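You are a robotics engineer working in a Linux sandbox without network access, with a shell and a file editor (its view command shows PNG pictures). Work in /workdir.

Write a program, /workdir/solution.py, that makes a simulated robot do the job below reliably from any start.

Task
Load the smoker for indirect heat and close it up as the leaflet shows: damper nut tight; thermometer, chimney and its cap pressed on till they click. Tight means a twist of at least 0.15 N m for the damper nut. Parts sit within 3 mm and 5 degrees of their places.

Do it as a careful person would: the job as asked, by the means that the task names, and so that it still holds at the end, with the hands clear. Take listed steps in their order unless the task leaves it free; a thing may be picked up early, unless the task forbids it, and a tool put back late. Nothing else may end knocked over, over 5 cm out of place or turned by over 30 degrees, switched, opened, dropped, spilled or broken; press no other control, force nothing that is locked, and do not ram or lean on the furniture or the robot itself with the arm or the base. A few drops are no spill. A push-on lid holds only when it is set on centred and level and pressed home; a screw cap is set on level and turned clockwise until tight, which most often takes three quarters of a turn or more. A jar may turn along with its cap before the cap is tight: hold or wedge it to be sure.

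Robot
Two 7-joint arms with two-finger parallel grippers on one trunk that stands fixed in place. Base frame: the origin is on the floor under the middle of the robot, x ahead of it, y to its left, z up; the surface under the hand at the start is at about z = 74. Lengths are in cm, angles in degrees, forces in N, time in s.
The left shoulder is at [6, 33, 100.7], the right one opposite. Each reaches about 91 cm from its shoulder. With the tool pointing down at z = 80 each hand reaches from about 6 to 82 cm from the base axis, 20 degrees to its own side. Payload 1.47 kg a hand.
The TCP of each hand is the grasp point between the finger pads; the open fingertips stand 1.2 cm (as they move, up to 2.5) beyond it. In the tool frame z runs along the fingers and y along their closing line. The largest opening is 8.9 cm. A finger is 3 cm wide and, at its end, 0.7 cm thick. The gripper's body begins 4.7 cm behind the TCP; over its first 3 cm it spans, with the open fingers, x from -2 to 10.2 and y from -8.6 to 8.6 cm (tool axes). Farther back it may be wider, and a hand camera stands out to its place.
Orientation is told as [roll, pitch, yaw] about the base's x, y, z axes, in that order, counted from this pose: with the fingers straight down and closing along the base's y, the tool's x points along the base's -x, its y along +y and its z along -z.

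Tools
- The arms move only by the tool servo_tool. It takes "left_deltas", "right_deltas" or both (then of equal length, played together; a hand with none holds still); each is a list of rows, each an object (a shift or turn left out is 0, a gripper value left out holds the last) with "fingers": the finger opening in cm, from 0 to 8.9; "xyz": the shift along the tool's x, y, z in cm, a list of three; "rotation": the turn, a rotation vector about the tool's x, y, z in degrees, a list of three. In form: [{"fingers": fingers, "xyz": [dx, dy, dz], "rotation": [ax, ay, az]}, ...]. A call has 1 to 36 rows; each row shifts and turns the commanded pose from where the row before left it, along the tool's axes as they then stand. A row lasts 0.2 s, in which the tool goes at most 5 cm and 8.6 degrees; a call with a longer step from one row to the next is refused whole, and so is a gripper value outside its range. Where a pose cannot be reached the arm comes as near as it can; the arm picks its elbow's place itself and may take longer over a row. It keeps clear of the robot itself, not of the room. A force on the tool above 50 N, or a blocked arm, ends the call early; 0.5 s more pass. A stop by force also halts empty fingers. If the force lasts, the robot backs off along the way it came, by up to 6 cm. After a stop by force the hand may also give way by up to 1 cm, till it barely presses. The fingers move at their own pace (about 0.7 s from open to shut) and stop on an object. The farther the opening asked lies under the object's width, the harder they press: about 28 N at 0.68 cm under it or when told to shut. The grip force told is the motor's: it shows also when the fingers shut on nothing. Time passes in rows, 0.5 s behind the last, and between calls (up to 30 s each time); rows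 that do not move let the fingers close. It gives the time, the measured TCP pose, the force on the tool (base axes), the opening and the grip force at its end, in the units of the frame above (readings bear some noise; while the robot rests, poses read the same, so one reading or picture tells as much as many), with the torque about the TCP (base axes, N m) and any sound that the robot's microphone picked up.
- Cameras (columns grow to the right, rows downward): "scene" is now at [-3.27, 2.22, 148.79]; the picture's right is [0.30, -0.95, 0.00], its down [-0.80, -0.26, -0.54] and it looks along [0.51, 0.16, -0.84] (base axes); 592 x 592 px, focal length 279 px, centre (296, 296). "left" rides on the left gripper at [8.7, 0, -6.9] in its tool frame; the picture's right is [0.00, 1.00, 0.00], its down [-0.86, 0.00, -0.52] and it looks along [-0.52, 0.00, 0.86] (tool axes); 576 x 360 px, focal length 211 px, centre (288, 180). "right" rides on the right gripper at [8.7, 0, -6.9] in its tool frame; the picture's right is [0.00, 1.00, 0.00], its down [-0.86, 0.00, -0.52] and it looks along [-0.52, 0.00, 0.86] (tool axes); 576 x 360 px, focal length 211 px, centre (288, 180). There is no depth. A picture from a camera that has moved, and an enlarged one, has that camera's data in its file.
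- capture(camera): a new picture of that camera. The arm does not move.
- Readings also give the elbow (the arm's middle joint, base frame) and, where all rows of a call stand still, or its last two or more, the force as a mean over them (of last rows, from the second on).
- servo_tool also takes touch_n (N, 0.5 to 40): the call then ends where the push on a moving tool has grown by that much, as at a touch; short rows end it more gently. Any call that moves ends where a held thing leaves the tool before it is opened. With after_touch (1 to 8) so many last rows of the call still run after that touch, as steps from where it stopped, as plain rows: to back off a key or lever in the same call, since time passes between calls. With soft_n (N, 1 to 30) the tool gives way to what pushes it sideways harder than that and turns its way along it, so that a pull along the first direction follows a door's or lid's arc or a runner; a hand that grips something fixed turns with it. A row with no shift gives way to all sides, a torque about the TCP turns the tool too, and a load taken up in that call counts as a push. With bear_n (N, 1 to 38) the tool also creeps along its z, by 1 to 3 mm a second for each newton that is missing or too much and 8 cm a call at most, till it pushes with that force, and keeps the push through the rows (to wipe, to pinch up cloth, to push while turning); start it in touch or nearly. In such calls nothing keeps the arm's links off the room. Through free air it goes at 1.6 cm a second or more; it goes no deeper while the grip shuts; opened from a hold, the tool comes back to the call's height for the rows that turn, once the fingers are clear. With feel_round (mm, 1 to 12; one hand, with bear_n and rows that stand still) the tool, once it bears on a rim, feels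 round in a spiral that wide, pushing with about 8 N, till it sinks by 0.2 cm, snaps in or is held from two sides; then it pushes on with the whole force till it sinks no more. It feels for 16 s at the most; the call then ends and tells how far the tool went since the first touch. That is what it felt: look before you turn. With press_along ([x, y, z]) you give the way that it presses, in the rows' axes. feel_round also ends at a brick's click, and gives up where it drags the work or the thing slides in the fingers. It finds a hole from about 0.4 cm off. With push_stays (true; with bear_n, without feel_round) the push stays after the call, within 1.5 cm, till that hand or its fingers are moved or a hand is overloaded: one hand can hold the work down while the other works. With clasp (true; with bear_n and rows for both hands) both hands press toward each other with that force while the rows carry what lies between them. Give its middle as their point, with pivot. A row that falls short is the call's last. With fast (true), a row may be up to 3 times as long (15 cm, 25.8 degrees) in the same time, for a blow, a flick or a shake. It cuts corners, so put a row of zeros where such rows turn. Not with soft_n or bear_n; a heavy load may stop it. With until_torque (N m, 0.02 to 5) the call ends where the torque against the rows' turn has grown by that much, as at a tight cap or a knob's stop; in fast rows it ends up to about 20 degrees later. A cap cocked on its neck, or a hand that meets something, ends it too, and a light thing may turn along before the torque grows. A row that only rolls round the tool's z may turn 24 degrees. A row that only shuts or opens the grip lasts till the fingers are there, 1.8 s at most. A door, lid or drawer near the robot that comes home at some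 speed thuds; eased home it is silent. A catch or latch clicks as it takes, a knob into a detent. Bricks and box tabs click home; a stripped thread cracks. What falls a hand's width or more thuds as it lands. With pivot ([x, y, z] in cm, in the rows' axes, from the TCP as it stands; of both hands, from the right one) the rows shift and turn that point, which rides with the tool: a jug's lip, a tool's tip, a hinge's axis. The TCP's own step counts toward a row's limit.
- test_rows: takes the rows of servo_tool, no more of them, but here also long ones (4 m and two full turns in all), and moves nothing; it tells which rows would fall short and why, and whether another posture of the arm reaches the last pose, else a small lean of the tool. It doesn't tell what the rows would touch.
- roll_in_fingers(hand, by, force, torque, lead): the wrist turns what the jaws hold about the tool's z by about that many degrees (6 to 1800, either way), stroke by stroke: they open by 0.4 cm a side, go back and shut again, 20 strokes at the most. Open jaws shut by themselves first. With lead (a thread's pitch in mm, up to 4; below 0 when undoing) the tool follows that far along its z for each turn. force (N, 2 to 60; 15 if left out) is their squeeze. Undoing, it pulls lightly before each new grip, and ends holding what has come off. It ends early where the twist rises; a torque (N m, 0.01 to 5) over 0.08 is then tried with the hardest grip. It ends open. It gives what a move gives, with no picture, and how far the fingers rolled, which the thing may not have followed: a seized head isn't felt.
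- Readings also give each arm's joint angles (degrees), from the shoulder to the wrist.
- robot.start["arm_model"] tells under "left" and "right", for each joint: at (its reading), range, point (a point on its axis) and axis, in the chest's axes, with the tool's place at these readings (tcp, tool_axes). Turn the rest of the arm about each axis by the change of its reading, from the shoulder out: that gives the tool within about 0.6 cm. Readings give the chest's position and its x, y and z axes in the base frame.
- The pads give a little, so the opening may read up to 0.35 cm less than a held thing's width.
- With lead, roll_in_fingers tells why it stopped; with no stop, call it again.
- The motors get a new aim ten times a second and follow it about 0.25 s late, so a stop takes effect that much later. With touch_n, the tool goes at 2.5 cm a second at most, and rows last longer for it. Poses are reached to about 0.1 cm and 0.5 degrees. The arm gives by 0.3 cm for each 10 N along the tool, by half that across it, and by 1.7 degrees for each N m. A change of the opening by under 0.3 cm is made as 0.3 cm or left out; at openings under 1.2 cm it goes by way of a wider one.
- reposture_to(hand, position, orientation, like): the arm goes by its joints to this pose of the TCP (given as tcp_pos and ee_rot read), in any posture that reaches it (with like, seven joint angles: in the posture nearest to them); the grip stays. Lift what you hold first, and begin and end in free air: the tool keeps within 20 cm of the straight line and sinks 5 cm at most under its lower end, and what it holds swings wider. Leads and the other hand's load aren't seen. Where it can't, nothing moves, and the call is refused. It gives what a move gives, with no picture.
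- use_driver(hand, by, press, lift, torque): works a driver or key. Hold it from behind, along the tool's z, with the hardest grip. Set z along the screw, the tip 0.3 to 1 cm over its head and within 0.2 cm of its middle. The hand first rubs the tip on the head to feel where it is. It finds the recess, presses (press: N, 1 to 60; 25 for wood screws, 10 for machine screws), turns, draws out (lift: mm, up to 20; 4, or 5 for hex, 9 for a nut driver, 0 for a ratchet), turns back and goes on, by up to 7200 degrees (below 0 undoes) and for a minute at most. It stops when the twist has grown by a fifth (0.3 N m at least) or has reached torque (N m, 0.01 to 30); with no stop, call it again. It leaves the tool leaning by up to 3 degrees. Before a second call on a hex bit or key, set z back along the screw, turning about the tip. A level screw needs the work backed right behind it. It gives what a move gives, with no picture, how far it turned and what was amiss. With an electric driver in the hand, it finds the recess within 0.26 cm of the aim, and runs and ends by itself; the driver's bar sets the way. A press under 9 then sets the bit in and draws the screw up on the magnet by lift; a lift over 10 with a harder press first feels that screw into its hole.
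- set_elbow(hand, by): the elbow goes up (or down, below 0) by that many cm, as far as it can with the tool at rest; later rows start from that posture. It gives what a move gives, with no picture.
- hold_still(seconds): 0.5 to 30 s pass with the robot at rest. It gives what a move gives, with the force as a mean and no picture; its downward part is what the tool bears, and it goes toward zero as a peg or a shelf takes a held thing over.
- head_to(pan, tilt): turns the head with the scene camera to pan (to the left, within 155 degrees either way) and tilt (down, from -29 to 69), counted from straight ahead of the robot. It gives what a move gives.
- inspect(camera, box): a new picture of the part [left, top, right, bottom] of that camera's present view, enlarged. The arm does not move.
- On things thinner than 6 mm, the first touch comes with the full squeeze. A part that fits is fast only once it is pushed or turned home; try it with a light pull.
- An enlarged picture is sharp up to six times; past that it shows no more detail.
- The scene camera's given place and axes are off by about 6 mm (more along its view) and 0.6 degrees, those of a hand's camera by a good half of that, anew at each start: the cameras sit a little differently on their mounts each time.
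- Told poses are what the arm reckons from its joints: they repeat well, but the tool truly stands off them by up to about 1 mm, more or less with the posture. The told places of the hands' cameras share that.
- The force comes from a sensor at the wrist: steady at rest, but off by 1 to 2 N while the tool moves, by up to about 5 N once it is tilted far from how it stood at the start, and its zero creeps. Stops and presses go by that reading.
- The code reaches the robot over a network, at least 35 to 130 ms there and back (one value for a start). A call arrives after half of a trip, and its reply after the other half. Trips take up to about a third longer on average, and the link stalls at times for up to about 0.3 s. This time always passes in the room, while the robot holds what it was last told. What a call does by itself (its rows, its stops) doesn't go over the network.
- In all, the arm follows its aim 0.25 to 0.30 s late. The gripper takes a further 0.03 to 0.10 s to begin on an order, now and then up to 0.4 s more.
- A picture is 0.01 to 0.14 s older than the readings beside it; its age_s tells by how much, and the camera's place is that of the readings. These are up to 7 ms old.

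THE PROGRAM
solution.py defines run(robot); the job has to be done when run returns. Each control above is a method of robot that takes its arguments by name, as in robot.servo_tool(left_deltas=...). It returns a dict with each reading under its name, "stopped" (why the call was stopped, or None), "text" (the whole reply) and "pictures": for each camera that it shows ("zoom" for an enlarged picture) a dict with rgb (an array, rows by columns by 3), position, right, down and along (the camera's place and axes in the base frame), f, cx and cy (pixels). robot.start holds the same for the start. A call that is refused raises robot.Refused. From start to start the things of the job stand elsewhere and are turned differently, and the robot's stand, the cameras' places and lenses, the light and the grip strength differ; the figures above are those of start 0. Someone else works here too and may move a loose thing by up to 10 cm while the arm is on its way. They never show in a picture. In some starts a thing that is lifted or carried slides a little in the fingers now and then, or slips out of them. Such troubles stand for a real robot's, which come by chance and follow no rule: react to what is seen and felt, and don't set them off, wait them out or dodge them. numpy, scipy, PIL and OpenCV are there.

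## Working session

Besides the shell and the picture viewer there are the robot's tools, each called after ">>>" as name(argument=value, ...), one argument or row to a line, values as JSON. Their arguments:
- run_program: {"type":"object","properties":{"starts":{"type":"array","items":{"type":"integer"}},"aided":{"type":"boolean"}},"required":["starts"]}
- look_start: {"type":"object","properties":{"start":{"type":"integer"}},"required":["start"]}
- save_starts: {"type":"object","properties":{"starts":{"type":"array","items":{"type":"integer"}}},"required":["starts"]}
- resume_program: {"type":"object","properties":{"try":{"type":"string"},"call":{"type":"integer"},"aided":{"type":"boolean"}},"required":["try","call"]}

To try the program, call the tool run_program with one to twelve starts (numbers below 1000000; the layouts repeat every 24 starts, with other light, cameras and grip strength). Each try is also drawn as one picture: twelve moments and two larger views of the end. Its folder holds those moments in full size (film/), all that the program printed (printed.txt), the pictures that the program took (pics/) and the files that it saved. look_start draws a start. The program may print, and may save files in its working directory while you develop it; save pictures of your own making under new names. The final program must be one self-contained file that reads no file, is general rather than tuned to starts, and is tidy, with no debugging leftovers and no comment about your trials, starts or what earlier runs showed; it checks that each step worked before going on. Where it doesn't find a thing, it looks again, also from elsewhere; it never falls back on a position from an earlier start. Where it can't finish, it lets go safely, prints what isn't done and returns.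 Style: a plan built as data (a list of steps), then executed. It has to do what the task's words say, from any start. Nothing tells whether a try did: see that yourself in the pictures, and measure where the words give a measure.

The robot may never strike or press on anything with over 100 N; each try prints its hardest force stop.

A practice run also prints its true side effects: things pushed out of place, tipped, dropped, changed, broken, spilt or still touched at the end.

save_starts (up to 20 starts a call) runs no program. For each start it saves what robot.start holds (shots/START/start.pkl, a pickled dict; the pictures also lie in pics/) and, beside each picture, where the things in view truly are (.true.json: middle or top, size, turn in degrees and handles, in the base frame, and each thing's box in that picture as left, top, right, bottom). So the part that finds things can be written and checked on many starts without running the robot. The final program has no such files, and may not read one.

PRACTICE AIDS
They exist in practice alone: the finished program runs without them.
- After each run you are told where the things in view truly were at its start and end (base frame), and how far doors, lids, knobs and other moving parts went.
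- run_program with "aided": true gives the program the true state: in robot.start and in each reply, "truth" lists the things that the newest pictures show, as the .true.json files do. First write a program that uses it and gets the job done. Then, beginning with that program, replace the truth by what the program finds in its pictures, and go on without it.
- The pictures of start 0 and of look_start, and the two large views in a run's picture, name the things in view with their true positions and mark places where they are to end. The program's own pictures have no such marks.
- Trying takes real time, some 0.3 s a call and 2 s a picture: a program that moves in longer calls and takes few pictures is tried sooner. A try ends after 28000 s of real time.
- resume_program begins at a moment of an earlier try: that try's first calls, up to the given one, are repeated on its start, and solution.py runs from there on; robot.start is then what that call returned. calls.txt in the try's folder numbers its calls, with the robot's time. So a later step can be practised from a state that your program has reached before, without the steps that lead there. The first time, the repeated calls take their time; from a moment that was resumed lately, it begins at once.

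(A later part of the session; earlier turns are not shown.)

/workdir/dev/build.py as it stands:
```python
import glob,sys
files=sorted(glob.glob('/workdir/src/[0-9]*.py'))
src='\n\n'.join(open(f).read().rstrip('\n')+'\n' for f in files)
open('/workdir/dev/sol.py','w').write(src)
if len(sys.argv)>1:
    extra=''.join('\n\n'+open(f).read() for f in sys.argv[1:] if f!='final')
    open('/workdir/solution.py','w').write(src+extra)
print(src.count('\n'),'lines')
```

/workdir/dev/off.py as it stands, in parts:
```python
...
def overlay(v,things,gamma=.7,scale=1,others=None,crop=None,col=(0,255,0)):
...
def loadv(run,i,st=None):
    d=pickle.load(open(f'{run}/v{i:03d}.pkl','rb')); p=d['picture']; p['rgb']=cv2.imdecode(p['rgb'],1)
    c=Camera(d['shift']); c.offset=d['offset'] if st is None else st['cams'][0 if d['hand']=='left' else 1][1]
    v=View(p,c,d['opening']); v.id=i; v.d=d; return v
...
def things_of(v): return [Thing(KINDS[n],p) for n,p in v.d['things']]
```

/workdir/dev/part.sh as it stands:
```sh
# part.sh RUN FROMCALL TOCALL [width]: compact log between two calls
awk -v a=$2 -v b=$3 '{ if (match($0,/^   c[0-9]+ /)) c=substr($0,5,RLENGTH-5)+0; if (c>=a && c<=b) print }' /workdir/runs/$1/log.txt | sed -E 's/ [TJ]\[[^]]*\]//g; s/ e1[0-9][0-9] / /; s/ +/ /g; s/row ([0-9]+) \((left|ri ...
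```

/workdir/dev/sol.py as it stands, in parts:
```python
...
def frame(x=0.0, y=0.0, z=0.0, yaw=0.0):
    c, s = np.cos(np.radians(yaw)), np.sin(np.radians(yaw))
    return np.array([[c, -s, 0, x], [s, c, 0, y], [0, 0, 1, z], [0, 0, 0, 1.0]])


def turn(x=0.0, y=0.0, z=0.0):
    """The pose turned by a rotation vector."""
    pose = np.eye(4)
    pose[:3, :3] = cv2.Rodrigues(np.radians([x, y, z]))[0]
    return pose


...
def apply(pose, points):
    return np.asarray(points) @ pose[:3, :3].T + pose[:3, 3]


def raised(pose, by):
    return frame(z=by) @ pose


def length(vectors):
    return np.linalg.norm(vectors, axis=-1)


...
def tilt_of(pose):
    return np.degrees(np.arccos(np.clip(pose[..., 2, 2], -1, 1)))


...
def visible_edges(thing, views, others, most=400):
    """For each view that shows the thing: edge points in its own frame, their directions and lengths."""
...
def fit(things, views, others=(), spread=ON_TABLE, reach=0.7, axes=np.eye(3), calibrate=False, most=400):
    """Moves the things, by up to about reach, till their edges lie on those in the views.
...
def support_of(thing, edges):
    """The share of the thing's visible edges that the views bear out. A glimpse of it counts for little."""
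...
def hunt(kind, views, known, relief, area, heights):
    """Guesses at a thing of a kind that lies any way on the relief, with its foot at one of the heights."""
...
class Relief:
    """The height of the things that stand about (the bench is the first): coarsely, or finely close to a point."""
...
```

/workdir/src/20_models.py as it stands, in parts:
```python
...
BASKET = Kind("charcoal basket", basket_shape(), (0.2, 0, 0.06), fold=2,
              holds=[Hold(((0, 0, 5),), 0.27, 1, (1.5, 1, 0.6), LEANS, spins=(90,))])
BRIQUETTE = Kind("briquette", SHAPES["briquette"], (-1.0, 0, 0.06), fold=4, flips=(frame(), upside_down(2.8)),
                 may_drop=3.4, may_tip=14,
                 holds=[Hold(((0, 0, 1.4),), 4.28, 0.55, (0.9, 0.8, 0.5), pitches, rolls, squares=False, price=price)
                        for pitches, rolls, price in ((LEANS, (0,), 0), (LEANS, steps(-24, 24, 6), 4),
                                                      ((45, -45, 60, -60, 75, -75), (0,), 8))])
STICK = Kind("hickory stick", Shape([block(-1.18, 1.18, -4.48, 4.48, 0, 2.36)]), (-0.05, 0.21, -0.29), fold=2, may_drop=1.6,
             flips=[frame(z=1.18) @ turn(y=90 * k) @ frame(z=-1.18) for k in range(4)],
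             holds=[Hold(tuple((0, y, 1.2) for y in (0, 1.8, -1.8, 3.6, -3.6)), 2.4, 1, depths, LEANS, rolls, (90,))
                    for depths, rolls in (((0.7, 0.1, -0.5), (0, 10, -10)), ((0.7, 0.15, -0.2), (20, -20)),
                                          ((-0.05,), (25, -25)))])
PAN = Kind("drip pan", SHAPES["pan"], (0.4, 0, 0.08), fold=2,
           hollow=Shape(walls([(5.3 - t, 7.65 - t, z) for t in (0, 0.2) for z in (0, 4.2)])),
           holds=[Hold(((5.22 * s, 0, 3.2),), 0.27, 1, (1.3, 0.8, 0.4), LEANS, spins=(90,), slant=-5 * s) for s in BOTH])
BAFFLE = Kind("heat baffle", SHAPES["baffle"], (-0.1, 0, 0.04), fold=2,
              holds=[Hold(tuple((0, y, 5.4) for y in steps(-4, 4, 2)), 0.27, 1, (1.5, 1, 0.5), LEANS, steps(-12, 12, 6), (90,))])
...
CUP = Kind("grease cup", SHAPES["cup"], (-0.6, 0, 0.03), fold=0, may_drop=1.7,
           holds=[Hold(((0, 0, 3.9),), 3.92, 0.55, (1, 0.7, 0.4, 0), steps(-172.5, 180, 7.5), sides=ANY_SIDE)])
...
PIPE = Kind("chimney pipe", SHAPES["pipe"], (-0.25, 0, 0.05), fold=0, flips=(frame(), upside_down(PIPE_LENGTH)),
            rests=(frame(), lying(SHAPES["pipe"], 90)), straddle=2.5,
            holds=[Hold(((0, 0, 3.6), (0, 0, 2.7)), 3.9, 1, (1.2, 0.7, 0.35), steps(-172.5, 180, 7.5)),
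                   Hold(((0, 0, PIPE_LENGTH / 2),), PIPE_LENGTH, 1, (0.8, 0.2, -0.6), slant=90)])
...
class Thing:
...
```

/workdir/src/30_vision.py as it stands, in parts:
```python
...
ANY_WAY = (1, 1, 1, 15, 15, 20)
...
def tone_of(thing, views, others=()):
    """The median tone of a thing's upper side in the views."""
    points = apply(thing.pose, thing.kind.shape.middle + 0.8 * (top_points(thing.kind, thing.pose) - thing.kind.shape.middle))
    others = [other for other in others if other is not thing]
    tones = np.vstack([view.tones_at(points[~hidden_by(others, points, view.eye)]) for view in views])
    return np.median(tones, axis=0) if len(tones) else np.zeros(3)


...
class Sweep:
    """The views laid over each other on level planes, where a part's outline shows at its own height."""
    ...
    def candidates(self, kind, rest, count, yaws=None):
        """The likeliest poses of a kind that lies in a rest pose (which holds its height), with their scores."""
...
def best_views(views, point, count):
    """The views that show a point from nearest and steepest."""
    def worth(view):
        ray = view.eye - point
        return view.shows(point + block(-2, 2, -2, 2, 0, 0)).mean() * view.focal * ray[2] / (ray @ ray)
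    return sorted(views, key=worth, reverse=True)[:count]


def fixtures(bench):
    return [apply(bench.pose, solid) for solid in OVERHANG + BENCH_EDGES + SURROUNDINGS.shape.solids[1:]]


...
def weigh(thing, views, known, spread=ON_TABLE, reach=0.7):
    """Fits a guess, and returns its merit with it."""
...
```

View /tmp/m.png

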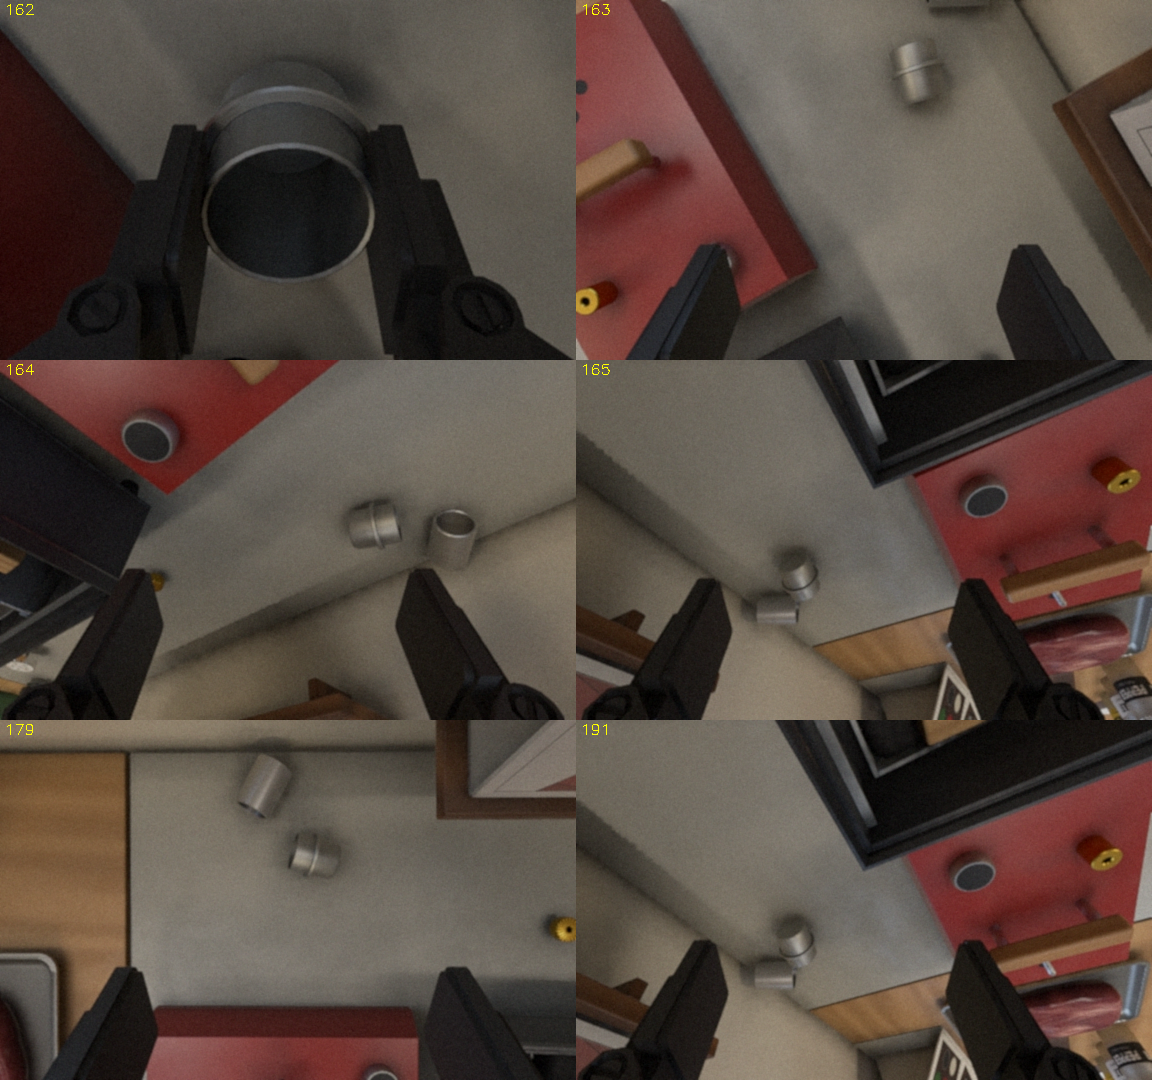

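```bash
cd /workdir; sed -n 1,60p src/20_models.py | grep -n "falls" -A14 | head -40; grep -n "def tone_match" -A14 src/30_vision.py; grep -n "def tone_of" -A14 src/30_vision.py; grep -n "class Sweep" -A28 src/30_vision.py; grep -n "def lying" -A10 src/*.py; cd dev; python build.py; cat > t1.py <<'E'
from off import *
run='/workdir/runs/035_start2'
for ids in ([163,164,165],[166,168,169,178,179,180,181]):
    V=[loadv(run,i) for i in ids]; known=[t for t in things_of(V[-1]) if t.kind is not CUP]
    for t in known:
        if t.kind in (BASKET,BRIQUETTE,STICK,PAN,BAFFLE): t.base=known[1]
    print([(t.kind.name,t.middle) for t in known if t.kind is PIPE])
    area=np.array([[55,20],[95,62]])
    sweep=Sweep(V,*area,[apply(t.pose, t.kind.shape.hull) for t in known if t.kind.shape.radius < 7 and not t.base]+fixtures(known[0]),0.3)
    for rest in CUP.falls:
        c=sweep.candidates(CUP,raised(rest,74),40)
        print('rest',round(tilt_of(rest)),[(i,round(float(s),3),apply(p,CUP.shape.middle)) for i,(s,p) in enumerate(c) if length(apply(p,CUP.shape.middle)[:2]-(82.7,46.3))<3],'top',round(float(c[0][0]),3))
    best=[]
    for yaw in range(0,360,20):
        t=Thing(CUP,frame(82.7,46.3,76.2,yaw)@turn(y=80)@frame(*-CUP.shape.middle))
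        near=best_views(V,t.middle,5)
        m,t=weigh(t,near,known,ANY_WAY,1); best.append((round(m,2),round(t.support,2),yaw,t.middle,round(tilt_of(t.pose)),tone_of(t,near,known)))
    for b in sorted(best,key=lambda b:-b[0])[:3]: print(b)
E
python t1.py
```

```text
43:    def falls(self):
44-        """How it may lie on uneven ground or after a fall, but for its yaw."""
45-        tilts = np.arange(22.5, 91 if len(self.flips) > 1 else 181, 22.5) if self.small else (12, 25, 40)
46-        spins = range(0, 360 // self.fold, 45) if self.fold else (0,)
47-        return [lying(self.shape, 0), *(lying(self.shape, tilt, spin) for tilt, spin in product(tilts, spins))]
48-
49-    @property
50-    def small(self):
51-        return self.shape.radius < 4
52-
53-
54-def lying(shape, tilt, spin=0):
55-    """The pose of a shape that is spun and tilted and rests on z = 0, with its middle over the origin."""
56-    pose = turn(y=tilt) @ frame(yaw=spin) @ frame(*-shape.middle)
57-    return raised(pose, -apply(pose, shape.corners)[:, 2].min())
298:def tone_match(kind, tones):
299-    return 1 / (1 + 0.25 * np.sum(np.square((tones - np.float32(kind.tone)) / np.float32([0.5, 0.12, 0.15])), axis=-1))
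300-
301-
302-class Sweep:
303-    """The views laid over each other on level planes, where a part's outline shows at its own height."""
304-
305-    STEP, TURNS = 0.5, 8
306-
307-    def __init__(self, views, low, high, masked=(), cell=0.3):
308-        self.low, self.cell = np.array(low, float), cell
309-        self.size = tuple(((np.array(high) - low) / self.cell).astype(int))
310-        self.views = [(v, 1 - (v.blind | v.cover(masked, 0.2))) for v in views]
311-        self.levels = {}
312-
283:def tone_of(thing, views, others=()):
284-    """The median tone of a thing's upper side in the views."""
285-    points = apply(thing.pose, thing.kind.shape.middle + 0.8 * (top_points(thing.kind, thing.pose) - thing.kind.shape.middle))
286-    others = [other for other in others if other is not thing]
287-    tones = np.vstack([view.tones_at(points[~hidden_by(others, points, view.eye)]) for view in views])
288-    return np.median(tones, axis=0) if len(tones) else np.zeros(3)
289-
290-
291-def top_points(kind, pose):
292-    """Points of the surface that show from above, in the kind's own frame."""
293-    points = kind.shape.surface
294-    points = points[~kind.shape.hides(points, apply(inverse(pose), pose[:3, 3] + (0, 0, 500)))]
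295-    return points[::len(points) // 60 + 1]
296-
297-
302:class Sweep:
303-    """The views laid over each other on level planes, where a part's outline shows at its own height."""
304-
305-    STEP, TURNS = 0.5, 8
306-
307-    def __init__(self, views, low, high, masked=(), cell=0.3):
308-        self.low, self.cell = np.array(low, float), cell
309-        self.size = tuple(((np.array(high) - low) / self.cell).astype(int))
310-        self.views = [(v, 1 - (v.blind | v.cover(masked, 0.2))) for v in views]
311-        self.levels = {}
312-
313-    def level(self, z):
314-        """Edge strength by direction, and tone, on the plane nearest to z."""
315-        key = round((z - TABLE) / self.STEP)
316-        if key not in self.levels:
317-            self.levels[key] = self.merge(TABLE + key * self.STEP)
318-        return self.levels[key]
319-
320-    def merge(self, z):
321-        cells = np.array([[0, self.cell, self.low[0]], [self.cell, 0, self.low[1]], [0, 0, z], [0, 0, 1]])
322-        x, y = np.meshgrid(*(low + self.cell * np.arange(n, dtype=np.float32) for low, n in zip(self.low, self.size)),
323-                           indexing="ij")
324-        total, weights = np.zeros((*self.size, 5), np.float32), np.zeros(self.size, np.float32)
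325-        for view, free in self.views:
326-            lens = np.array([[view.focal, 0, view.centre[0]], [0, view.focal, view.centre[1]], [0, 0, 1]])
327-            warp = lens @ inverse(view.pose)[:3] @ cells
328-            eye = view.eye
329-            blurred = cv2.GaussianBlur(view.image, None, max(0.4, 0.4 * self.cell * view.focal / (eye[2] - z)))
330-            flat = cv2.warpPerspective(blurred, warp, self.size[::-1], flags=cv2.WARP_INVERSE_MAP | cv2.INTER_LINEAR)
src/20_models.py:54:def lying(shape, tilt, spin=0):
src/20_models.py-55-    """The pose of a shape that is spun and tilted and rests on z = 0, with its middle over the origin."""
src/20_models.py-56-    pose = turn(y=tilt) @ frame(yaw=spin) @ frame(*-shape.middle)
src/20_models.py-57-    return raised(pose, -apply(pose, shape.corners)[:, 2].min())
src/20_models.py-58-
src/20_models.py-59-
src/20_models.py-60-def upside_down(height):
src/20_models.py-61-    return frame(z=height) @ turn(y=180)
src/20_models.py-62-
src/20_models.py-63-
src/20_models.py-64-def vent_holes(x, z):
2664 lines
[('chimney pipe', array([88.05, 48.25, 75.95]))]
rest 0 [(0, 0.288, array([82.6 , 44.6 , 76.25]))] top 0.288
rest 23 [(0, 0.319, array([82.6 , 44.6 , 76.83]))] top 0.319
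rest 45 [(0, 0.287, array([82.6 , 45.2 , 76.98]))] top 0.287
rest 68 [(0, 0.32, array([83.2 , 44.3 , 76.67])), (3, 0.255, array([80.2 , 47.6 , 76.67]))] top 0.32
rest 90 [(0, 0.252, array([82.3 , 46.4 , 76.35])), (2, 0.227, array([84.1 , 44.3 , 76.35])), (4, 0.202, array([80.2 , 47.3 , 76.35]))] top 0.252
rest 112 [(0, 0.296, array([83.2 , 44.3 , 76.67])), (2, 0.262, array([81.7 , 46.1 , 76.67]))] top 0.296
rest 135 [(0, 0.278, array([82.3 , 44.9 , 76.98]))] top 0.278
rest 158 [(0, 0.347, array([82.6 , 44.9 , 76.83]))] top 0.347
rest 180 [(0, 0.31, array([82.6 , 44.6 , 76.25]))] top 0.31
(np.float64(0.37), np.float64(0.45), 80, array([82.83, 46.49, 76.01]), 80, array([-0.15,  0.01, -0.02], dtype=float32))
(np.float64(0.33), np.float64(0.4), 100, array([82.65, 46.5 , 76.2 ]), 81, array([-0.18,  0.01, -0.01], dtype=float32))
(np.float64(0.31), np.float64(0.38), 60, array([82.61, 46.4 , 76.21]), 82, array([-0.18,  0.01, -0.02], dtype=float32))
[('chimney pipe', array([54.82, 36.36, 75.95]))]
rest 0 [(0, 0.27, array([82.6 , 44.6 , 76.25])), (1, 0.256, array([83.2 , 47.6 , 76.25])), (2, 0.222, array([81.4 , 47.  , 76.25]))] top 0.27
rest 23 [(0, 0.314, array([82.6 , 45.8 , 76.83])), (1, 0.28, array([82.6 , 43.7 , 76.83])), (2, 0.27, array([83.2 , 48.2 , 76.83]))] top 0.314
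rest 45 [(0, 0.331, array([82.9 , 45.8 , 76.98]))] top 0.331
rest 68 [(1, 0.357, array([82.6 , 46.4 , 76.67])), (3, 0.351, array([84.1 , 46.1 , 76.67]))] top 0.375
rest 90 [(0, 0.329, array([82.6 , 46.1 , 76.35])), (9, 0.216, array([80.8 , 47.  , 76.35])), (10, 0.211, array([83.2 , 48.5 , 76.35]))] top 0.329
rest 112 [(1, 0.32, array([84.1 , 46.1 , 76.67])), (3, 0.312, array([82.3 , 46.4 , 76.67]))] top 0.347
rest 135 [(0, 0.324, array([83.2 , 45.5 , 76.98]))] top 0.324
rest 158 [(0, 0.375, array([83.2 , 45.8 , 76.83]))] top 0.375
rest 180 [(0, 0.286, array([82.6 , 44.6 , 76.25])), (1, 0.264, array([83.2 , 47.6 , 76.25]))] top 0.286
(np.float64(0.36), np.float64(0.43), 80, array([82.74, 46.46, 76.14]), 80, array([-0.21,  0.01, -0.02], dtype=float32))
(np.float64(0.36), np.float64(0.43), 100, array([82.72, 46.47, 76.19]), 81, array([-0.21,  0.01, -0.02], dtype=float32))
(np.float64(0.35), np.float64(0.42), 60, array([82.7 , 46.47, 76.25]), 81, array([-0.21,  0.01, -0.02], dtype=float32))
```

```bash
cd /workdir/dev; cat > t1.py <<'E'
from off import *
import sol
run='/workdir/runs/035_start2'
V=[loadv(run,i) for i in (163,164,165,178,179,180)]; known=[t for t in things_of(V[0]) if t.kind is not CUP]
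t=Thing(CUP,frame(82.7,46.3,76.2,80)@turn(y=80)@frame(*-CUP.shape.middle))
fit([t],V,known,ANY_WAY,1); print(t.support,t.middle,tilt_of(t.pose),[round(support_of(t,visible_edges(t,[v],known)),2) for v in V])
ims=[]
for v in V:
    im=overlay(v,[t],scale=5,others=known,crop=40); ims.append(cv2.resize(im,(380,380)))
cv2.imwrite('/tmp/m.png',np.vstack([np.hstack(ims[:3]),np.hstack(ims[3:])])[...,::-1])
_w=sol.weigh
def w(th,*a):
    m0,t0=th.middle,tilt_of(th.pose); r=_w(th,*a)
    if length(m0[:2]-(82.7,46.3))<3: print('  ',m0,round(t0),'->',r[1].middle,round(tilt_of(r[1].pose)),round(r[0],2),round(r[1].support,2))
    return r
sol.weigh=w
print([(x.middle,x.support) for x in hunt(CUP,V[:3],known,Relief(known),np.array([[50,16],[95,62]]),np.arange(74,80))])
E
python t1.py; grep -n "def support_of" -A16 ../src/30_vision.py; grep -n "^def fit" -A62 ../src/30_vision.py
```

```text
0.4481528970959825 [82.79 46.47 76.03] 80.14868051348215 [np.float64(0.33), np.float64(0.5), np.float64(0.49), np.float64(0.46), np.float64(0.48), np.float64(0.4)]
   [82.4  44.8  76.83] 158 -> [81.94 44.64 76.5 ] 149 0.14 0.16
   [82.4  44.8  76.83] 158 -> [81.75 44.45 76.59] 151 0.14 0.17
   [83.3  44.5  76.67] 68 -> [83.07 44.03 75.95] 66 0.12 0.15
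   [83.3  44.5  76.67] 68 -> [82.34 45.06 76.47] 70 0.15 0.18
   [82.7  44.5  76.83] 23 -> [82.41 44.25 76.85] 29 0.14 0.18
   [82.7  44.5  76.83] 23 -> [82.59 44.95 76.31] 24 0.14 0.17
   [82.7  44.8  76.25] 180 -> [82.52 44.28 76.6 ] 176 0.14 0.17
   [82.7  44.8  76.25] 180 -> [82.21 44.78 76.81] 170 0.14 0.17
   [81.5  46.   76.67] 112 -> [81.89 46.2  76.24] 117 0.14 0.17
   [81.5  46.   76.67] 112 -> [81.23 45.67 75.9 ] 121 0.16 0.2
   [82.1  46.3  76.35] 90 -> [82.59 46.51 76.64] 87 0.15 0.19
   [82.1  46.3  76.35] 90 -> [82.61 46.42 76.71] 98 0.18 0.22
   [82.61 46.42 76.71] 98 -> [82.58 46.45 76.81] 100 0.19 0.23
   [82.61 46.42 76.71] 98 -> [82.69 46.32 77.48] 93 0.15 0.19
   [81.23 45.67 75.9 ] 121 -> [81.38 45.33 75.74] 126 0.15 0.19
   [81.23 45.67 75.9 ] 121 -> [81.81 45.81 76.19] 113 0.13 0.16
[]
264:def support_of(thing, edges):
265-    """The share of the thing's visible edges that the views bear out. A glimpse of it counts for little."""
266-    found = seen = most = 0.0
267-    for _, scan, span, _ in scans_of(thing, edges, 0.15, np.eye(3)):
268-        miss, strength = scan.nearest()
269-        found += np.sum(span * strength * np.exp(-0.5 * (miss / (1.5 * scan.blur)) ** 2)) / scan.blur
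270-        seen += span.sum() / scan.blur
271-        most = max(most, span.sum())
272-    return found / (seen + 1e-9) * min(1.0, most / (2.5 * thing.kind.shape.radius))
273-
274-
275-def trace_of(thing, view, others):
276-    """The thing's edges as a view shows them: each model point is moved onto the edge next to it."""
277-    edges = visible_edges(Thing(thing.kind, thing.pose), [view], others)
278-    for _, scan, span, _ in scans_of(thing, edges, 0.2, np.eye(3)):
279-        (points, along, _), (miss, strength) = edges[view], scan.nearest()
280-        return points - miss[:, None] * scan.sight @ thing.pose[:3, :3], along, span * strength
221:def fit(things, views, others=(), spread=ON_TABLE, reach=0.7, axes=np.eye(3), calibrate=False, most=400):
222-    """Moves the things, by up to about reach, till their edges lie on those in the views.
223-
224-    spread tells how far each may be off, along and about the given axes. With calibrate the
225-    cameras' offsets are improved too.
226-    """
227-    cameras = list(dict.fromkeys(view.camera for view in views)) if calibrate else []
228-    prior = block_diag(*[np.diag(np.power(spread, -2.0))] * len(things), *(camera.certainty for camera in cameras))
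229-    moved = np.zeros((len(things) + len(cameras), 6))
230-    for i, thing in enumerate(things):
231-        edges = visible_edges(thing, views, others, min(most, 120))
232-        if edges and not calibrate:
233-            scope = np.minimum(1.5 * np.array(spread), np.repeat([reach, np.degrees(reach / thing.kind.shape.radius)], 3))
234-            moved[i] = vote([scan[1:] for scan in scans_of(thing, edges, 1.5 * reach, axes)], spread, scope, (reach / 5, 0))
235-            nudge(thing, moved[i], axes)
236-    edges = [visible_edges(thing, views, others, most) for thing in things]
237-    for reach in (0.4, 0.3, 0.2, 0.12, 0.08) if calibrate else (0.2, 0.12, 0.08):
238-        terms = []
239-        for i, thing in enumerate(things):
240-            for view, scan, span, own in scans_of(thing, edges[i], reach, axes):
241-                miss, strength = scan.nearest()
242-                rows = np.zeros((len(miss), *moved.shape))
243-                rows[:, i] = own
244-                if calibrate:
245-                    points = apply(thing.pose, edges[i][view][0])
246-                    rows[:, len(things) + cameras.index(view.camera)] = view.mount_rows(points, scan.sight)
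247-                terms.append((rows.reshape(len(miss), -1), miss, strength * span / scan.blur ** 2 / np.sqrt(1 + span.sum() / 10),
248-                              np.full(len(miss), max(0.35 * reach, 1.3 * scan.blur))))
249-        if not terms:
250-            break
251-        step, normal = solve(*map(np.concatenate, zip(*terms)), prior, moved.ravel())
252-        moved += step.reshape(-1, 6)
253-        for thing, motion in zip(things, step.reshape(-1, 6)):
254-            nudge(thing, motion, axes)
255-        for camera, motion in zip(cameras, step.reshape(-1, 6)[len(things):]):
256-            camera.offset = camera.offset + motion
257-    for thing, seen in zip(things, edges):
258-        thing.support = support_of(thing, seen)
259-    for k, camera in enumerate(cameras, len(things)):
260-        own = slice(6 * k, 6 * k + 6)
261-        camera.certainty = inverse(inverse(normal)[own, own] + np.diag(np.repeat([0.01, 0.03], 3) ** 2))
262-
263-
264-def support_of(thing, edges):
265-    """The share of the thing's visible edges that the views bear out. A glimpse of it counts for little."""
266-    found = seen = most = 0.0
267-    for _, scan, span, _ in scans_of(thing, edges, 0.15, np.eye(3)):
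268-        miss, strength = scan.nearest()
269-        found += np.sum(span * strength * np.exp(-0.5 * (miss / (1.5 * scan.blur)) ** 2)) / scan.blur
270-        seen += span.sum() / scan.blur
271-        most = max(most, span.sum())
272-    return found / (seen + 1e-9) * min(1.0, most / (2.5 * thing.kind.shape.radius))
273-
274-
275-def trace_of(thing, view, others):
276-    """The thing's edges as a view shows them: each model point is moved onto the edge next to it."""
277-    edges = visible_edges(Thing(thing.kind, thing.pose), [view], others)
278-    for _, scan, span, _ in scans_of(thing, edges, 0.2, np.eye(3)):
279-        (points, along, _), (miss, strength) = edges[view], scan.nearest()
280-        return points - miss[:, None] * scan.sight @ thing.pose[:3, :3], along, span * strength
281-
282-
283-def tone_of(thing, views, others=()):
```

View /tmp/m.png

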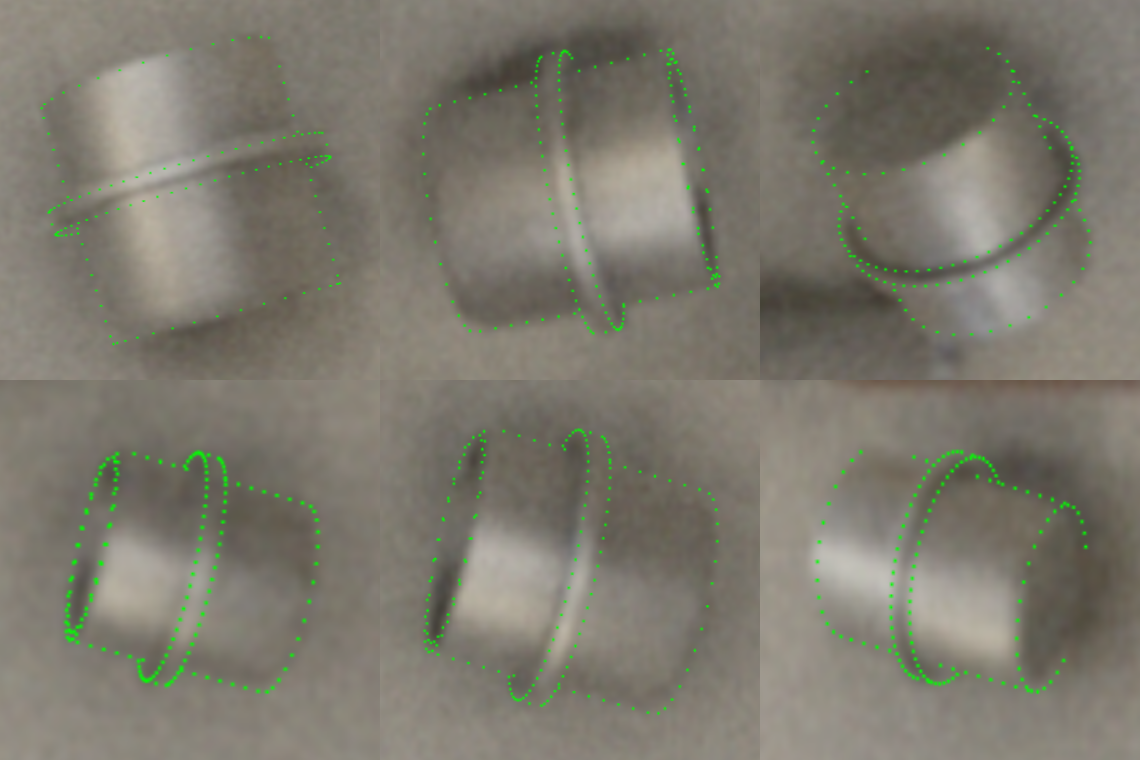

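```bash
cd /workdir; sh dev/part.sh 035_start20 494 510 200 | grep "load" | head -6; sh dev/sm.sh 035_start14 | head -14 | cut -c1-1300; echo; sh dev/part.sh 035_start14 700 880 200 | grep "^ c.*\(l\|r\) [0-9][0-9] .*g2[0-9]\|SLIDE\|refit.*\(firebox\|basket\|pan\|baffle\)\|==\|Trying\|TRU" | cut -c1-190 | head -60
```

```text
 load v153 hickory stick at[-3.68 0. 2.79] s0.38 | true[-3.65 0.13 2.8 ] tilt 12 (est 25)
 load v154 hickory stick at[-3.68 0. 2.79] s0.43 | true[-3.57 0.03 2.86] tilt 13 (est 0)
 load v155 hickory stick at[-3.68 0. 2.79] s0.49 | true[-3.56 0.03 2.84] tilt 13 (est 0)
 load v156 hickory stick at[-3.68 0. 2.79] s0.67 | true[-3.49 0.04 2.89] tilt 13 (est 0)
#### 035_start14
|0 find parts c0 |1 baske c33 <baske -1.9,2.3,0.0 c45> 
   !Trying to put the charcoal basket in its place: the charcoal basket is not where it was.
 |1 baske c57 e0.8/0 T0,1,0/0 |2 centre baske c107 |3 briqu c107 SLID <fireb -3.1,0.0,0.0 c143> <fireb -0.8,0.0,0.0 c144> SLID e2.6/2 T-3,-1,0/-2 <briqu 0.2,-0.3,0.0 c194> e0.8/1 T0,1,0/-1 |4 briqu c205 e3.1/0 T-1,-3,0/0 <briqu 0.4,-0.2,0.0 c247> e1.5/1 T0,1,0/0 |5 briqu c258 e0.1/1 T0,0,0/0 |6 briqu c291 e0.4/3 T0,1,0/-2 e1.1/0 T0,1,0/1 |7 briqu c342 e2.0/1 T2,2,0/1 <briqu -0.2,0.3,0.0 c382> e1.4/0 T-1,0,0/0 |8 briqu c392 e2.4/4 T1,-2,0/3 <briqu 0.4,0.1,0.0 c433> e1.3/1 T0,2,0/0 |9 centre baske c444 <baske -0.6,-0.1,0.0 c451> <briqu -0.6,-0.2,0.0 c451> <briqu -0.6,-0.1,0.0 c451> <briqu -0.7,0.0,0.0 c451> <briqu -0.5,0.0,0.0 c451> <briqu -0.6,0.0,0.0 c451> <briqu -0.6,0.1,0.0 c451> |10 stick c460 e1.5/2 T0,-2,0/-2 |11 stick c489 e1.5/0 T1,0,0/0 |12 pan c515 e1.0/0 T-1,0,0/0 |13 centre pan c557 |14 baffl c557 e0.9/0 T-1,1,0/0 |15 cup c589 e0.8/0 |16 grate c626 e0.2/0 T-1,0,0/0 |17 brisk c661 e0.4/0 T-1,-1,0/0 |18 bring dampe c696 SLID <fireb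 -2.7,0.2,0.0 c711> <fireb -1.1,0.0,0.0 c712> <dampe -2.7,-2.3,0.0 c731> <dampe -0.8,-0.7,0.0 c732> |19 bring nut c776 |20 bring therm c776 |21 bring pipe c776 |22 bring cap c776 |23 push back c776 SLID <fireb 2.7,-0.2,0.0 c784> <fireb 0.3,0.0,0.4 t3 c785> <fireb -0.3,0.0,-0.4 c786> SLID <fireb 0.4,0.1,0.3 t2 c802> <fireb -0.3,0.0,-0.3 c803> SL
   !Trying to push the firebox back: it does not slide.
 |23 push back c829 SLID <fireb 0.6,0.0,0.0 c839> |1 baske c858 e4.5/0 T1,4,0/0 |2 centre baske c867 
   !Trying to centre the charcoal basket: the charcoal basket is off its place.
 |2 centre baske c867 
   !Trying to centre the charcoal basket: the charcoal basket is off its place.
 |2 centre baske c867 <cup -0.6,0.1,0.0 c889> |1 baske c915 e5.0/1 T1,4,0/0 |2 centre baske c926 
   !Trying to centre the charcoal basket: the charcoal basket is off its place.
 |2 centre baske c926 
   !Trying to centre the charcoal basket: the charcoal basket is off its place.
 |2 centre baske c926 |1 baske c974 e4.6/0 T1,4,0/0 |2 centre baske c985 

SLIDE firebox [-4. 0.]
 TRUTH moved smoker firebox [64. 10.2 80.1] -> [61.3 10.4 80.1] tilt 0 call 711
 TRUTH moved charcoal basket [63.8 19.7 79.9] -> [61.5 19.9 79.9] tilt 0 call 711
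 TRUTH moved charcoal briquette [58.9 22.2 78.7] -> [56.5 22.4 78.7] tilt 0 call 711
 TRUTH moved charcoal briquette [59. 17.1 78.7] -> [56.6 17.2 78.7] tilt 0 call 711
 TRUTH moved charcoal briquette [68.8 22.4 78.7] -> [66.5 22.5 78.7] tilt 0 call 711
 TRUTH moved charcoal briquette [64. 17.2 78.7] -> [61.6 17.3 78.7] tilt 0 call 711
 TRUTH moved charcoal briquette [63.8 22.4 78.7] -> [61.5 22.5 78.7] tilt 0 call 711
 TRUTH moved charcoal briquette [68.8 17.4 78.7] -> [66.5 17.5 78.7] tilt 0 call 711
 TRUTH moved hickory stick [63.6 22.3 81.3] -> [61.3 22.4 81.3] tilt 0 call 711
 TRUTH moved hickory stick [64. 17. 81.3] -> [61.6 17.2 81.3] tilt 0 call 711
 TRUTH moved heat baffle [64.1 12.6 80.1] -> [61.6 12.7 80.1] tilt 0 call 711
 TRUTH moved drip pan [64.1 5.4 79. ] -> [61.7 5.5 79. ] tilt 0 call 711
 TRUTH moved cooking grate [64. 12.6 85.7] -> [61.4 12.7 85.7] tilt 0 call 711
 TRUTH moved peppered brisket piece [64. 5.4 86.3] -> [61.6 5.7 86.3] tilt 0 call 711
 c711 1035s l 15 p[52.07,12.54,87.42] r[2.3,-0.2,-89.0] F[26.7,0.2,-3.6] w0.82 g27.8 
 TRUTH moved smoker firebox [61.3 10.4 80.1] -> [60.2 10.4 80.1] tilt 0 call 712
 TRUTH moved charcoal basket [61.5 19.9 79.9] -> [60.4 19.9 79.9] tilt 0 call 712
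 TRUTH moved charcoal briquette [56.5 22.4 78.7] -> [55.5 22.4 78.7] tilt 0 call 712
 TRUTH moved charcoal briquette [56.6 17.2 78.7] -> [55.6 17.2 78.7] tilt 0 call 712
 TRUTH moved charcoal briquette [66.5 22.5 78.7] -> [65.5 22.5 78.7] tilt 0 call 712
 TRUTH moved charcoal briquette [61.6 17.3 78.7] -> [60.6 17.3 78.7] tilt 0 call 712
 TRUTH moved charcoal briquette [61.5 22.5 78.7] -> [60.5 22.5 78.7] tilt 0 call 712
 TRUTH moved charcoal briquette [66.5 17.5 78.7] -> [65.5 17.5 78.7] tilt 0 call 712
 TRUTH moved hickory stick [61.3 22.4 81.3] -> [60.3 22.4 81.3] tilt 0 call 712
 TRUTH moved hickory stick [61.6 17.2 81.3] -> [60.6 17.2 81.3] tilt 0 call 712
 TRUTH moved heat baffle [61.6 12.7 80.1] -> [60.5 12.8 80.1] tilt 0 call 712
 TRUTH moved drip pan [61.7 5.5 79. ] -> [60.8 5.6 79. ] tilt 0 call 712
 TRUTH moved cooking grate [61.4 12.7 85.7] -> [60.3 12.8 85.7] tilt 0 call 712
 TRUTH moved peppered brisket piece [61.6 5.7 86.3] -> [60.6 5.8 86.3] tilt 0 call 712
 refit v202,203 firebox s0.65 n2 at[60.19 10.36 81.44] yaw -88.5 tilt 0.0 d[ 0.09 -0.03 0. ] | truth d[-0.01 -0.04 0.09] yaw -88.0 tilt 0
 c726 1069s r 36 p[78.97,-1.79,88.05] r[-18.2,48.1,-155.9] F[-0.6,0.1,-0.2] w0.0 g22.4 
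 c729 1075s r 14 {'touch_n': 2.5} p[82.49,1.45,77.44] r[-24.3,49.7,-162.3] F[-0.4,-0.1,0.4] w0.0 g22.1 row 12: TOUCH 
 TRUTH moved vent damper [83.3 2.3 74.4] -> [80.6 0. 74.4] tilt 0 call 731
 c731 1084s r 36 {'bear_n': 3} p[79.81,-0.92,77.39] r[-24.5,49.9,-162.4] F[0.2,0.9,2.9] w0.0 g22.8 
 TRUTH moved vent damper [80.6 0. 74.4] -> [79.8 -0.7 74.4] tilt 0 call 732
 c732 1087s r 11 {'bear_n': 3} p[79.08,-1.59,77.39] r[-24.5,49.9,-162.4] F[-0.3,0.8,3.0] w0.0 g23.5 
== step 19 bring the damper nut within reach call 776 t 1166.0 real 1690
== step 20 bring the thermometer within reach call 776 t 1166.0 real 1690
== step 21 bring the chimney pipe within reach call 776 t 1166.0 real 1690
== step 22 bring the chimney cap within reach call 776 t 1166.0 real 1690
== step 23 push the firebox back call 776 t 1166.0 real 1691
SLIDE firebox [ 3.71 -0.13]
 TRUTH moved smoker firebox [60.2 10.4 80.1] -> [62.9 10.2 80.1] tilt 0 call 784
 TRUTH moved charcoal basket [60.4 19.9 79.9] -> [63.2 19.6 79.9] tilt 0 call 784
 TRUTH moved charcoal briquette [60.5 22.5 78.7] -> [58.3 22.2 78.7] tilt 0 call 784
 TRUTH moved charcoal briquette [60.6 17.3 78.7] -> [58.3 17. 78.7] tilt 0 call 784
 TRUTH moved charcoal briquette [65.5 22.5 78.7] -> [68.3 22.2 78.7] tilt 0 call 784
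 TRUTH moved charcoal briquette [65.5 17.5 78.7] -> [63.3 17.1 78.7] tilt 0 call 784
 TRUTH moved charcoal briquette [55.5 22.4 78.7] -> [63.3 22.3 78.7] tilt 0 call 784
 TRUTH moved charcoal briquette [55.6 17.2 78.7] -> [68.2 17.2 78.7] tilt 0 call 784
 TRUTH moved hickory stick [60.3 22.4 81.3] -> [63.1 22.2 81.3] tilt 0 call 784
 TRUTH moved hickory stick [60.6 17.2 81.3] -> [63.3 16.9 81.3] tilt 0 call 784
 TRUTH moved heat baffle [60.5 12.8 80.1] -> [63.2 12.5 80.1] tilt 0 call 784
 TRUTH moved drip pan [60.8 5.6 79. ] -> [63.5 5.3 79. ] tilt 0 call 784
 TRUTH moved cooking grate [60.3 12.8 85.7] -> [63. 12.5 85.7] tilt 0 call 784
 TRUTH moved peppered brisket piece [60.6 5.8 86.3] -> [63.2 5.6 86.3] tilt 0 call 784
 c784 1189s l 14 p[72.01,12.79,87.25] r[1.9,9.7,91.0] F[-25.2,3.2,6.3] w0.82 g27.9 
 TRUTH moved smoker firebox [62.9 10.2 80.1] -> [63.2 10.2 80.5] tilt 3 call 785
 TRUTH moved charcoal basket [63.2 19.6 79.9] -> [63.5 19.6 80.2] tilt 3 call 785
```

```bash
cd /workdir; for s in 1 18 21 22 23; do sh dev/sm.sh 035_start$s | head -12 | cut -c1-1100; done; grep -c SLIDE runs/035_start*/log.txt; tail -qn1 runs/035_start*/log.txt; ls runs/035_start18 | grep -v "pkl" 
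```

```text
#### 035_start1
|0 find parts c0 |1 baske c32 <baske -0.5,-5.0,0.0 c44> 
   !Trying to put the charcoal basket in its place: the charcoal basket is not where it was.
 |1 baske c56 e2.0/0 T-1,1,0/0 |2 centre baske c110 |3 briqu c125 e2.9/0 T-3,0,0/0 e1.0/1 T0,1,0/0 |4 briqu c180 
   !Trying to put the briquette in its place: the briquette left the fingers.
 |4 briqu c207 e0.4/0 T-1,0,0/0 |5 briqu c265 e0.9/6 T0,0,0/5 e0.1/3 T-1,0,0/1 |6 briqu c315 SLID e2.1/0 T0,-2,0/-1 e1.4/0 T1,2,0/-1 |7 briqu c366 e0.6/2 T0,0,0/1 |8 briqu c402 e1.0/1 T0,-1,0/0 |9 centre baske c441 |10 stick c441 e1.8/2 T-2,-2,0/-3 |11 stick c466 SLID e0.4/1 T-1,-1,0/-1 |12 pan c491 SLID e1.7/1 T-2,2,0/1 |13 centre pan c533 |14 baffl c533 e0.4/0 T-2,1,0/0 |15 cup c565 e1.2/0 |16 grate c602 e0.5/0 T-1,0,0/-1 |17 brisk c634 e1.2/0 T-1,0,0/-1 |18 bring dampe c667 |19 bring nut c667 SLID <fireb -2.9,0.2,0.0 c683> <fireb -0.9,0.0,0.0 c684> |20 bring therm c694 |21 bring pipe c694 |22 bring cap c694 |23 push back c694 |24 lid c694 
   !Trying to put the lid in its place: the lid left the fingers.
 |24 lid c729 e1.0/0 T-2,-1,0/0 |25 dampe c768 e0.3/0 T0,1,0/0 |26 nut c804 e1.2/0 |27 tighten nut c848 |28 therm c862 e1.7/0 |29 press therm c909 
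   !Trying to press the thermometer home: no hand can get at the thermometer.
 |29 press therm c921 
   !Trying to press the thermometer home: no hand can get at the thermometer.
 |29 press therm c933 |30 pipe c981 e0.9/0 |31 stand up c1024 
#### 035_start18
|0 find parts c0 |1 baske c48 e0.9/0 T-1,1,0/0 |2 centre baske c88 |3 briqu c88 e0.5/1 T0,1,0/-1 |4 briqu c123 e1.6/1 T0,1,0/0 |5 briqu c156 e0.4/0 T0,0,0/-1 |6 briqu c190 e0.5/0 T1,0,0/0 |7 briqu c230 e0.8/1 T-1,1,0/1 |8 briqu c266 e0.6/0 T0,0,0/0 |9 centre baske c300 |10 stick c300 SLID SLID e2.3/1 T0,-3,0/1 
   !Trying to put the hickory stick in its place: the hickory stick is off its place.
 |10 stick c339 e1.8/1 T-2,-1,0/0 |11 stick c393 e0.4/1 T1,0,0/0 |12 pan c420 e0.9/0 T-1,0,0/0 |13 centre pan c456 |14 baffl c456 e1.2/0 T-1,0,0/0 |15 cup c489 e0.2/0 T0,0,-1/36 |16 grate c531 e0.5/0 T0,0,0/0 |17 brisk c566 e1.9/1 T0,1,0/0 |18 bring dampe c605 |19 bring nut c605 |20 bring therm c605 |21 bring pipe c605 |22 bring cap c605 |23 push back c605 |24 lid c605 e0.3/0 T-1,1,0/0 |25 dampe c641 e0.8/0 T1,0,0/-1 |26 nut c680 e0.3/0 |27 tighten nut c717 |28 therm c730 e0.5/0 |29 press therm c776 |30 pipe c785 e1.1/0 |31 stand up c865 
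   !The chimney cap goes 0.91 cm into the chimney pipe.
   !Trying to stand the chimney pipe the right way up: it is upside down.
 |30 pipe c919 e0.3/0 |31 stand up c989 
   !The chimney cap goes 0.78 cm into the chimney pipe.
 |32 press pipe c1045 |33 cap c1056 e0.7/0 |34 press cap c1099 
   !END calls 1110 t 1839.8 real 2532

#### 035_start21
|0 find parts c0 |1 baske c32 e0.4/0 T0,-1,0/0 |2 centre baske c68 |3 briqu c68 e2.5/4 T-3,0,0/3 e0.9/0 T0,0,0/-1 |4 briqu c122 e2.6/0 T2,-1,0/0 e0.4/0 T-1,-1,0/0 |5 briqu c177 e0.9/2 T0,-1,0/2 |6 briqu c210 e1.1/1 T-1,0,0/-1 |7 briqu c247 e2.6/2 T1,2,0/1 e1.4/0 T1,-1,0/0 |8 briqu c297 e0.6/0 T0,-2,0/0 |9 centre baske c332 |10 stick c347 e1.3/0 T1,0,0/-1 |11 stick c372 SLID e1.6/0 T0,-2,0/0 |12 pan c397 e0.5/0 T-2,0,0/0 |13 centre pan c433 |14 baffl c433 e0.4/0 T-1,-1,0/0 |15 cup c466 e0.7/0 |16 grate c515 e0.9/0 T0,0,0/0 |17 brisk c560 e0.4/0 T-1,-1,0/0 |18 bring dampe c593 |19 bring nut c593 |20 bring therm c593 |21 bring pipe c593 SLID <fireb -2.5,-0.3,0.0 c615> <fireb -1.3,0.0,0.0 c616> |22 bring cap c626 |23 push back c626 |24 lid c626 e0.2/0 T1,0,0/0 |25 dampe c659 e0.4/0 T-1,0,0/0 |26 nut c697 e0.9/0 |27 tighten nut c731 |28 therm c746 SLID e0.7/0 |29 press therm c791 |30 pipe c802 SLID e0.8/0 |31 stand up c843 
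   !The chimney cap goes 0.88 cm into the chimney pipe.
   !Trying to stand the chimney pipe the right way up: it is upside down.
 |30 pipe c892 e0.5/0 |31 stand up c967 
   !The chimney cap goes 0.79 cm into the chimney pipe.
 |32 press pipe c1018 |33 cap c1029 e0.3/0 |34 press cap c1072 
   !END calls 1082 t 1732.1 real 2525

#### 035_start22
|0 find parts c0 |1 baske c42 e1.2/0 T-1,1,0/0 |2 centre baske c81 |3 briqu c81 e3.0/1 T0,-2,0/0 e0.3/0 T-1,0,0/1 |4 briqu c132 <lid 2.5,4.6,0.0 c136> e0.2/1 T0,0,0/0 |5 briqu c167 e0.3/2 T0,0,0/2 |6 briqu c204 e0.1/0 T0,0,0/0 |7 briqu c238 e0.5/1 T0,0,0/0 |8 briqu c271 
   !Trying to put the briquette in its place: the briquette is hemmed in.
 |8 briqu c293 <stick 0.0,0.4,0.5 t16 c327> <stick 0.1,-0.4,-0.5 c329> e1.1/1 T1,0,0/1 |9 centre baske c430 |10 stick c430 e1.1/0 T0,0,0/0 |11 stick c455 e2.0/6 T-2,0,0/6 
   !Trying to put the hickory stick in its place: the hickory stick is off its place.
 |11 stick c491 e0.5/0 T1,0,0/0 |12 pan c537 SLID e1.1/0 T-3,2,0/0 |13 centre pan c574 |14 baffl c574 e0.8/0 T-1,0,0/0 |15 cup c608 e0.5/0 T-1,0,-1/42 |16 grate c657 e0.5/0 T-1,-1,0/0 |17 brisk c691 SLID e1.0/0 T-1,0,0/1 |18 bring dampe c723 |19 bring nut c723 |20 bring therm c723 |21 bring pipe c723 |22 bring cap c723 |23 push back c723 |24 lid c723 e0.4/0 T0,-1,0/0 |25 dampe c759 e0.6/0 T0,0,0/0 |26 nut c802 e0.5/0 |27 tighten nut c843 |28 therm c858 e1.4/0 |29 press therm c902 |30 pipe c911 e0.4/0 |31 stand up c989 
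   !The chimney cap goes 0.77 cm into the chimney pipe.
 |32 press pipe c1044 |33 cap c1057 e0.4/0 |34 press cap c1099 
   !END calls 1108 t 1855.5 real 2542

#### 035_start23
|0 find parts c0 |1 baske c38 e0.8/0 T-1,-2,0/0 |2 centre baske c76 |3 briqu c76 e2.2/2 T-2,-2,0/2 <briqu 0.2,-0.3,0.0 c117> e1.2/0 T1,-1,0/0 |4 briqu c128 e2.9/0 T3,0,0/0 e0.9/0 T0,0,0/0 |5 briqu c187 e2.9/2 T-3,0,0/-1 e0.5/0 T0,0,0/1 |6 briqu c239 e2.6/0 T-2,-1,0/2 <briqu 0.3,-0.3,0.0 c284> e1.3/1 T1,1,0/1 |7 briqu c295 e0.6/0 T0,0,0/0 |8 briqu c331 e1.8/3 T-2,0,0/2 e0.7/1 T0,1,0/1 |9 centre baske c384 |10 stick c384 e2.4/0 T-2,2,0/1 
   !Trying to put the hickory stick in its place: the hickory stick is off its place.
 |10 stick c424 SLID e1.6/1 T-2,0,0/1 |11 stick c470 e0.7/1 T0,1,0/0 |12 pan c496 
   !Trying to put the drip pan in its place: the drip pan is not where it was.
 |12 pan c517 e2.3/0 T-2,2,0/0 |5 briqu c617 e9.3/1 T0,0,0/1 
   !Trying to put the briquette in its place: the briquette is off its place.
 |5 briqu c628 
   !Trying to put the briquette in its place: there is no way to grip the briquette.
 |5 briqu c643 
   !Trying to put the briquette in its place: there is no way to grip the briquette.
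 |5 briqu c694 
runs/035_start1/log.txt:1
runs/035_start14/log.txt:6
runs/035_start18/log.txt:0
runs/035_start2/log.txt:0
runs/035_start20/log.txt:0
runs/035_start21/log.txt:1
runs/035_start22/log.txt:0
runs/035_start23/log.txt:0
END calls 1147 t 1719.4 real 2499
END calls 10162 t 16756.2 real 17406
END calls 1110 t 1839.8 real 2532
END calls 970 t 1509.2 real 2132
END calls 652 t 867.4 real 1233
END calls 1082 t 1732.1 real 2525
END calls 1108 t 1855.5 real 2542
END calls 711 t 953.9 real 1369
calls.txt
film
film.png
log.txt
pics
printed.txt
solution.py
```

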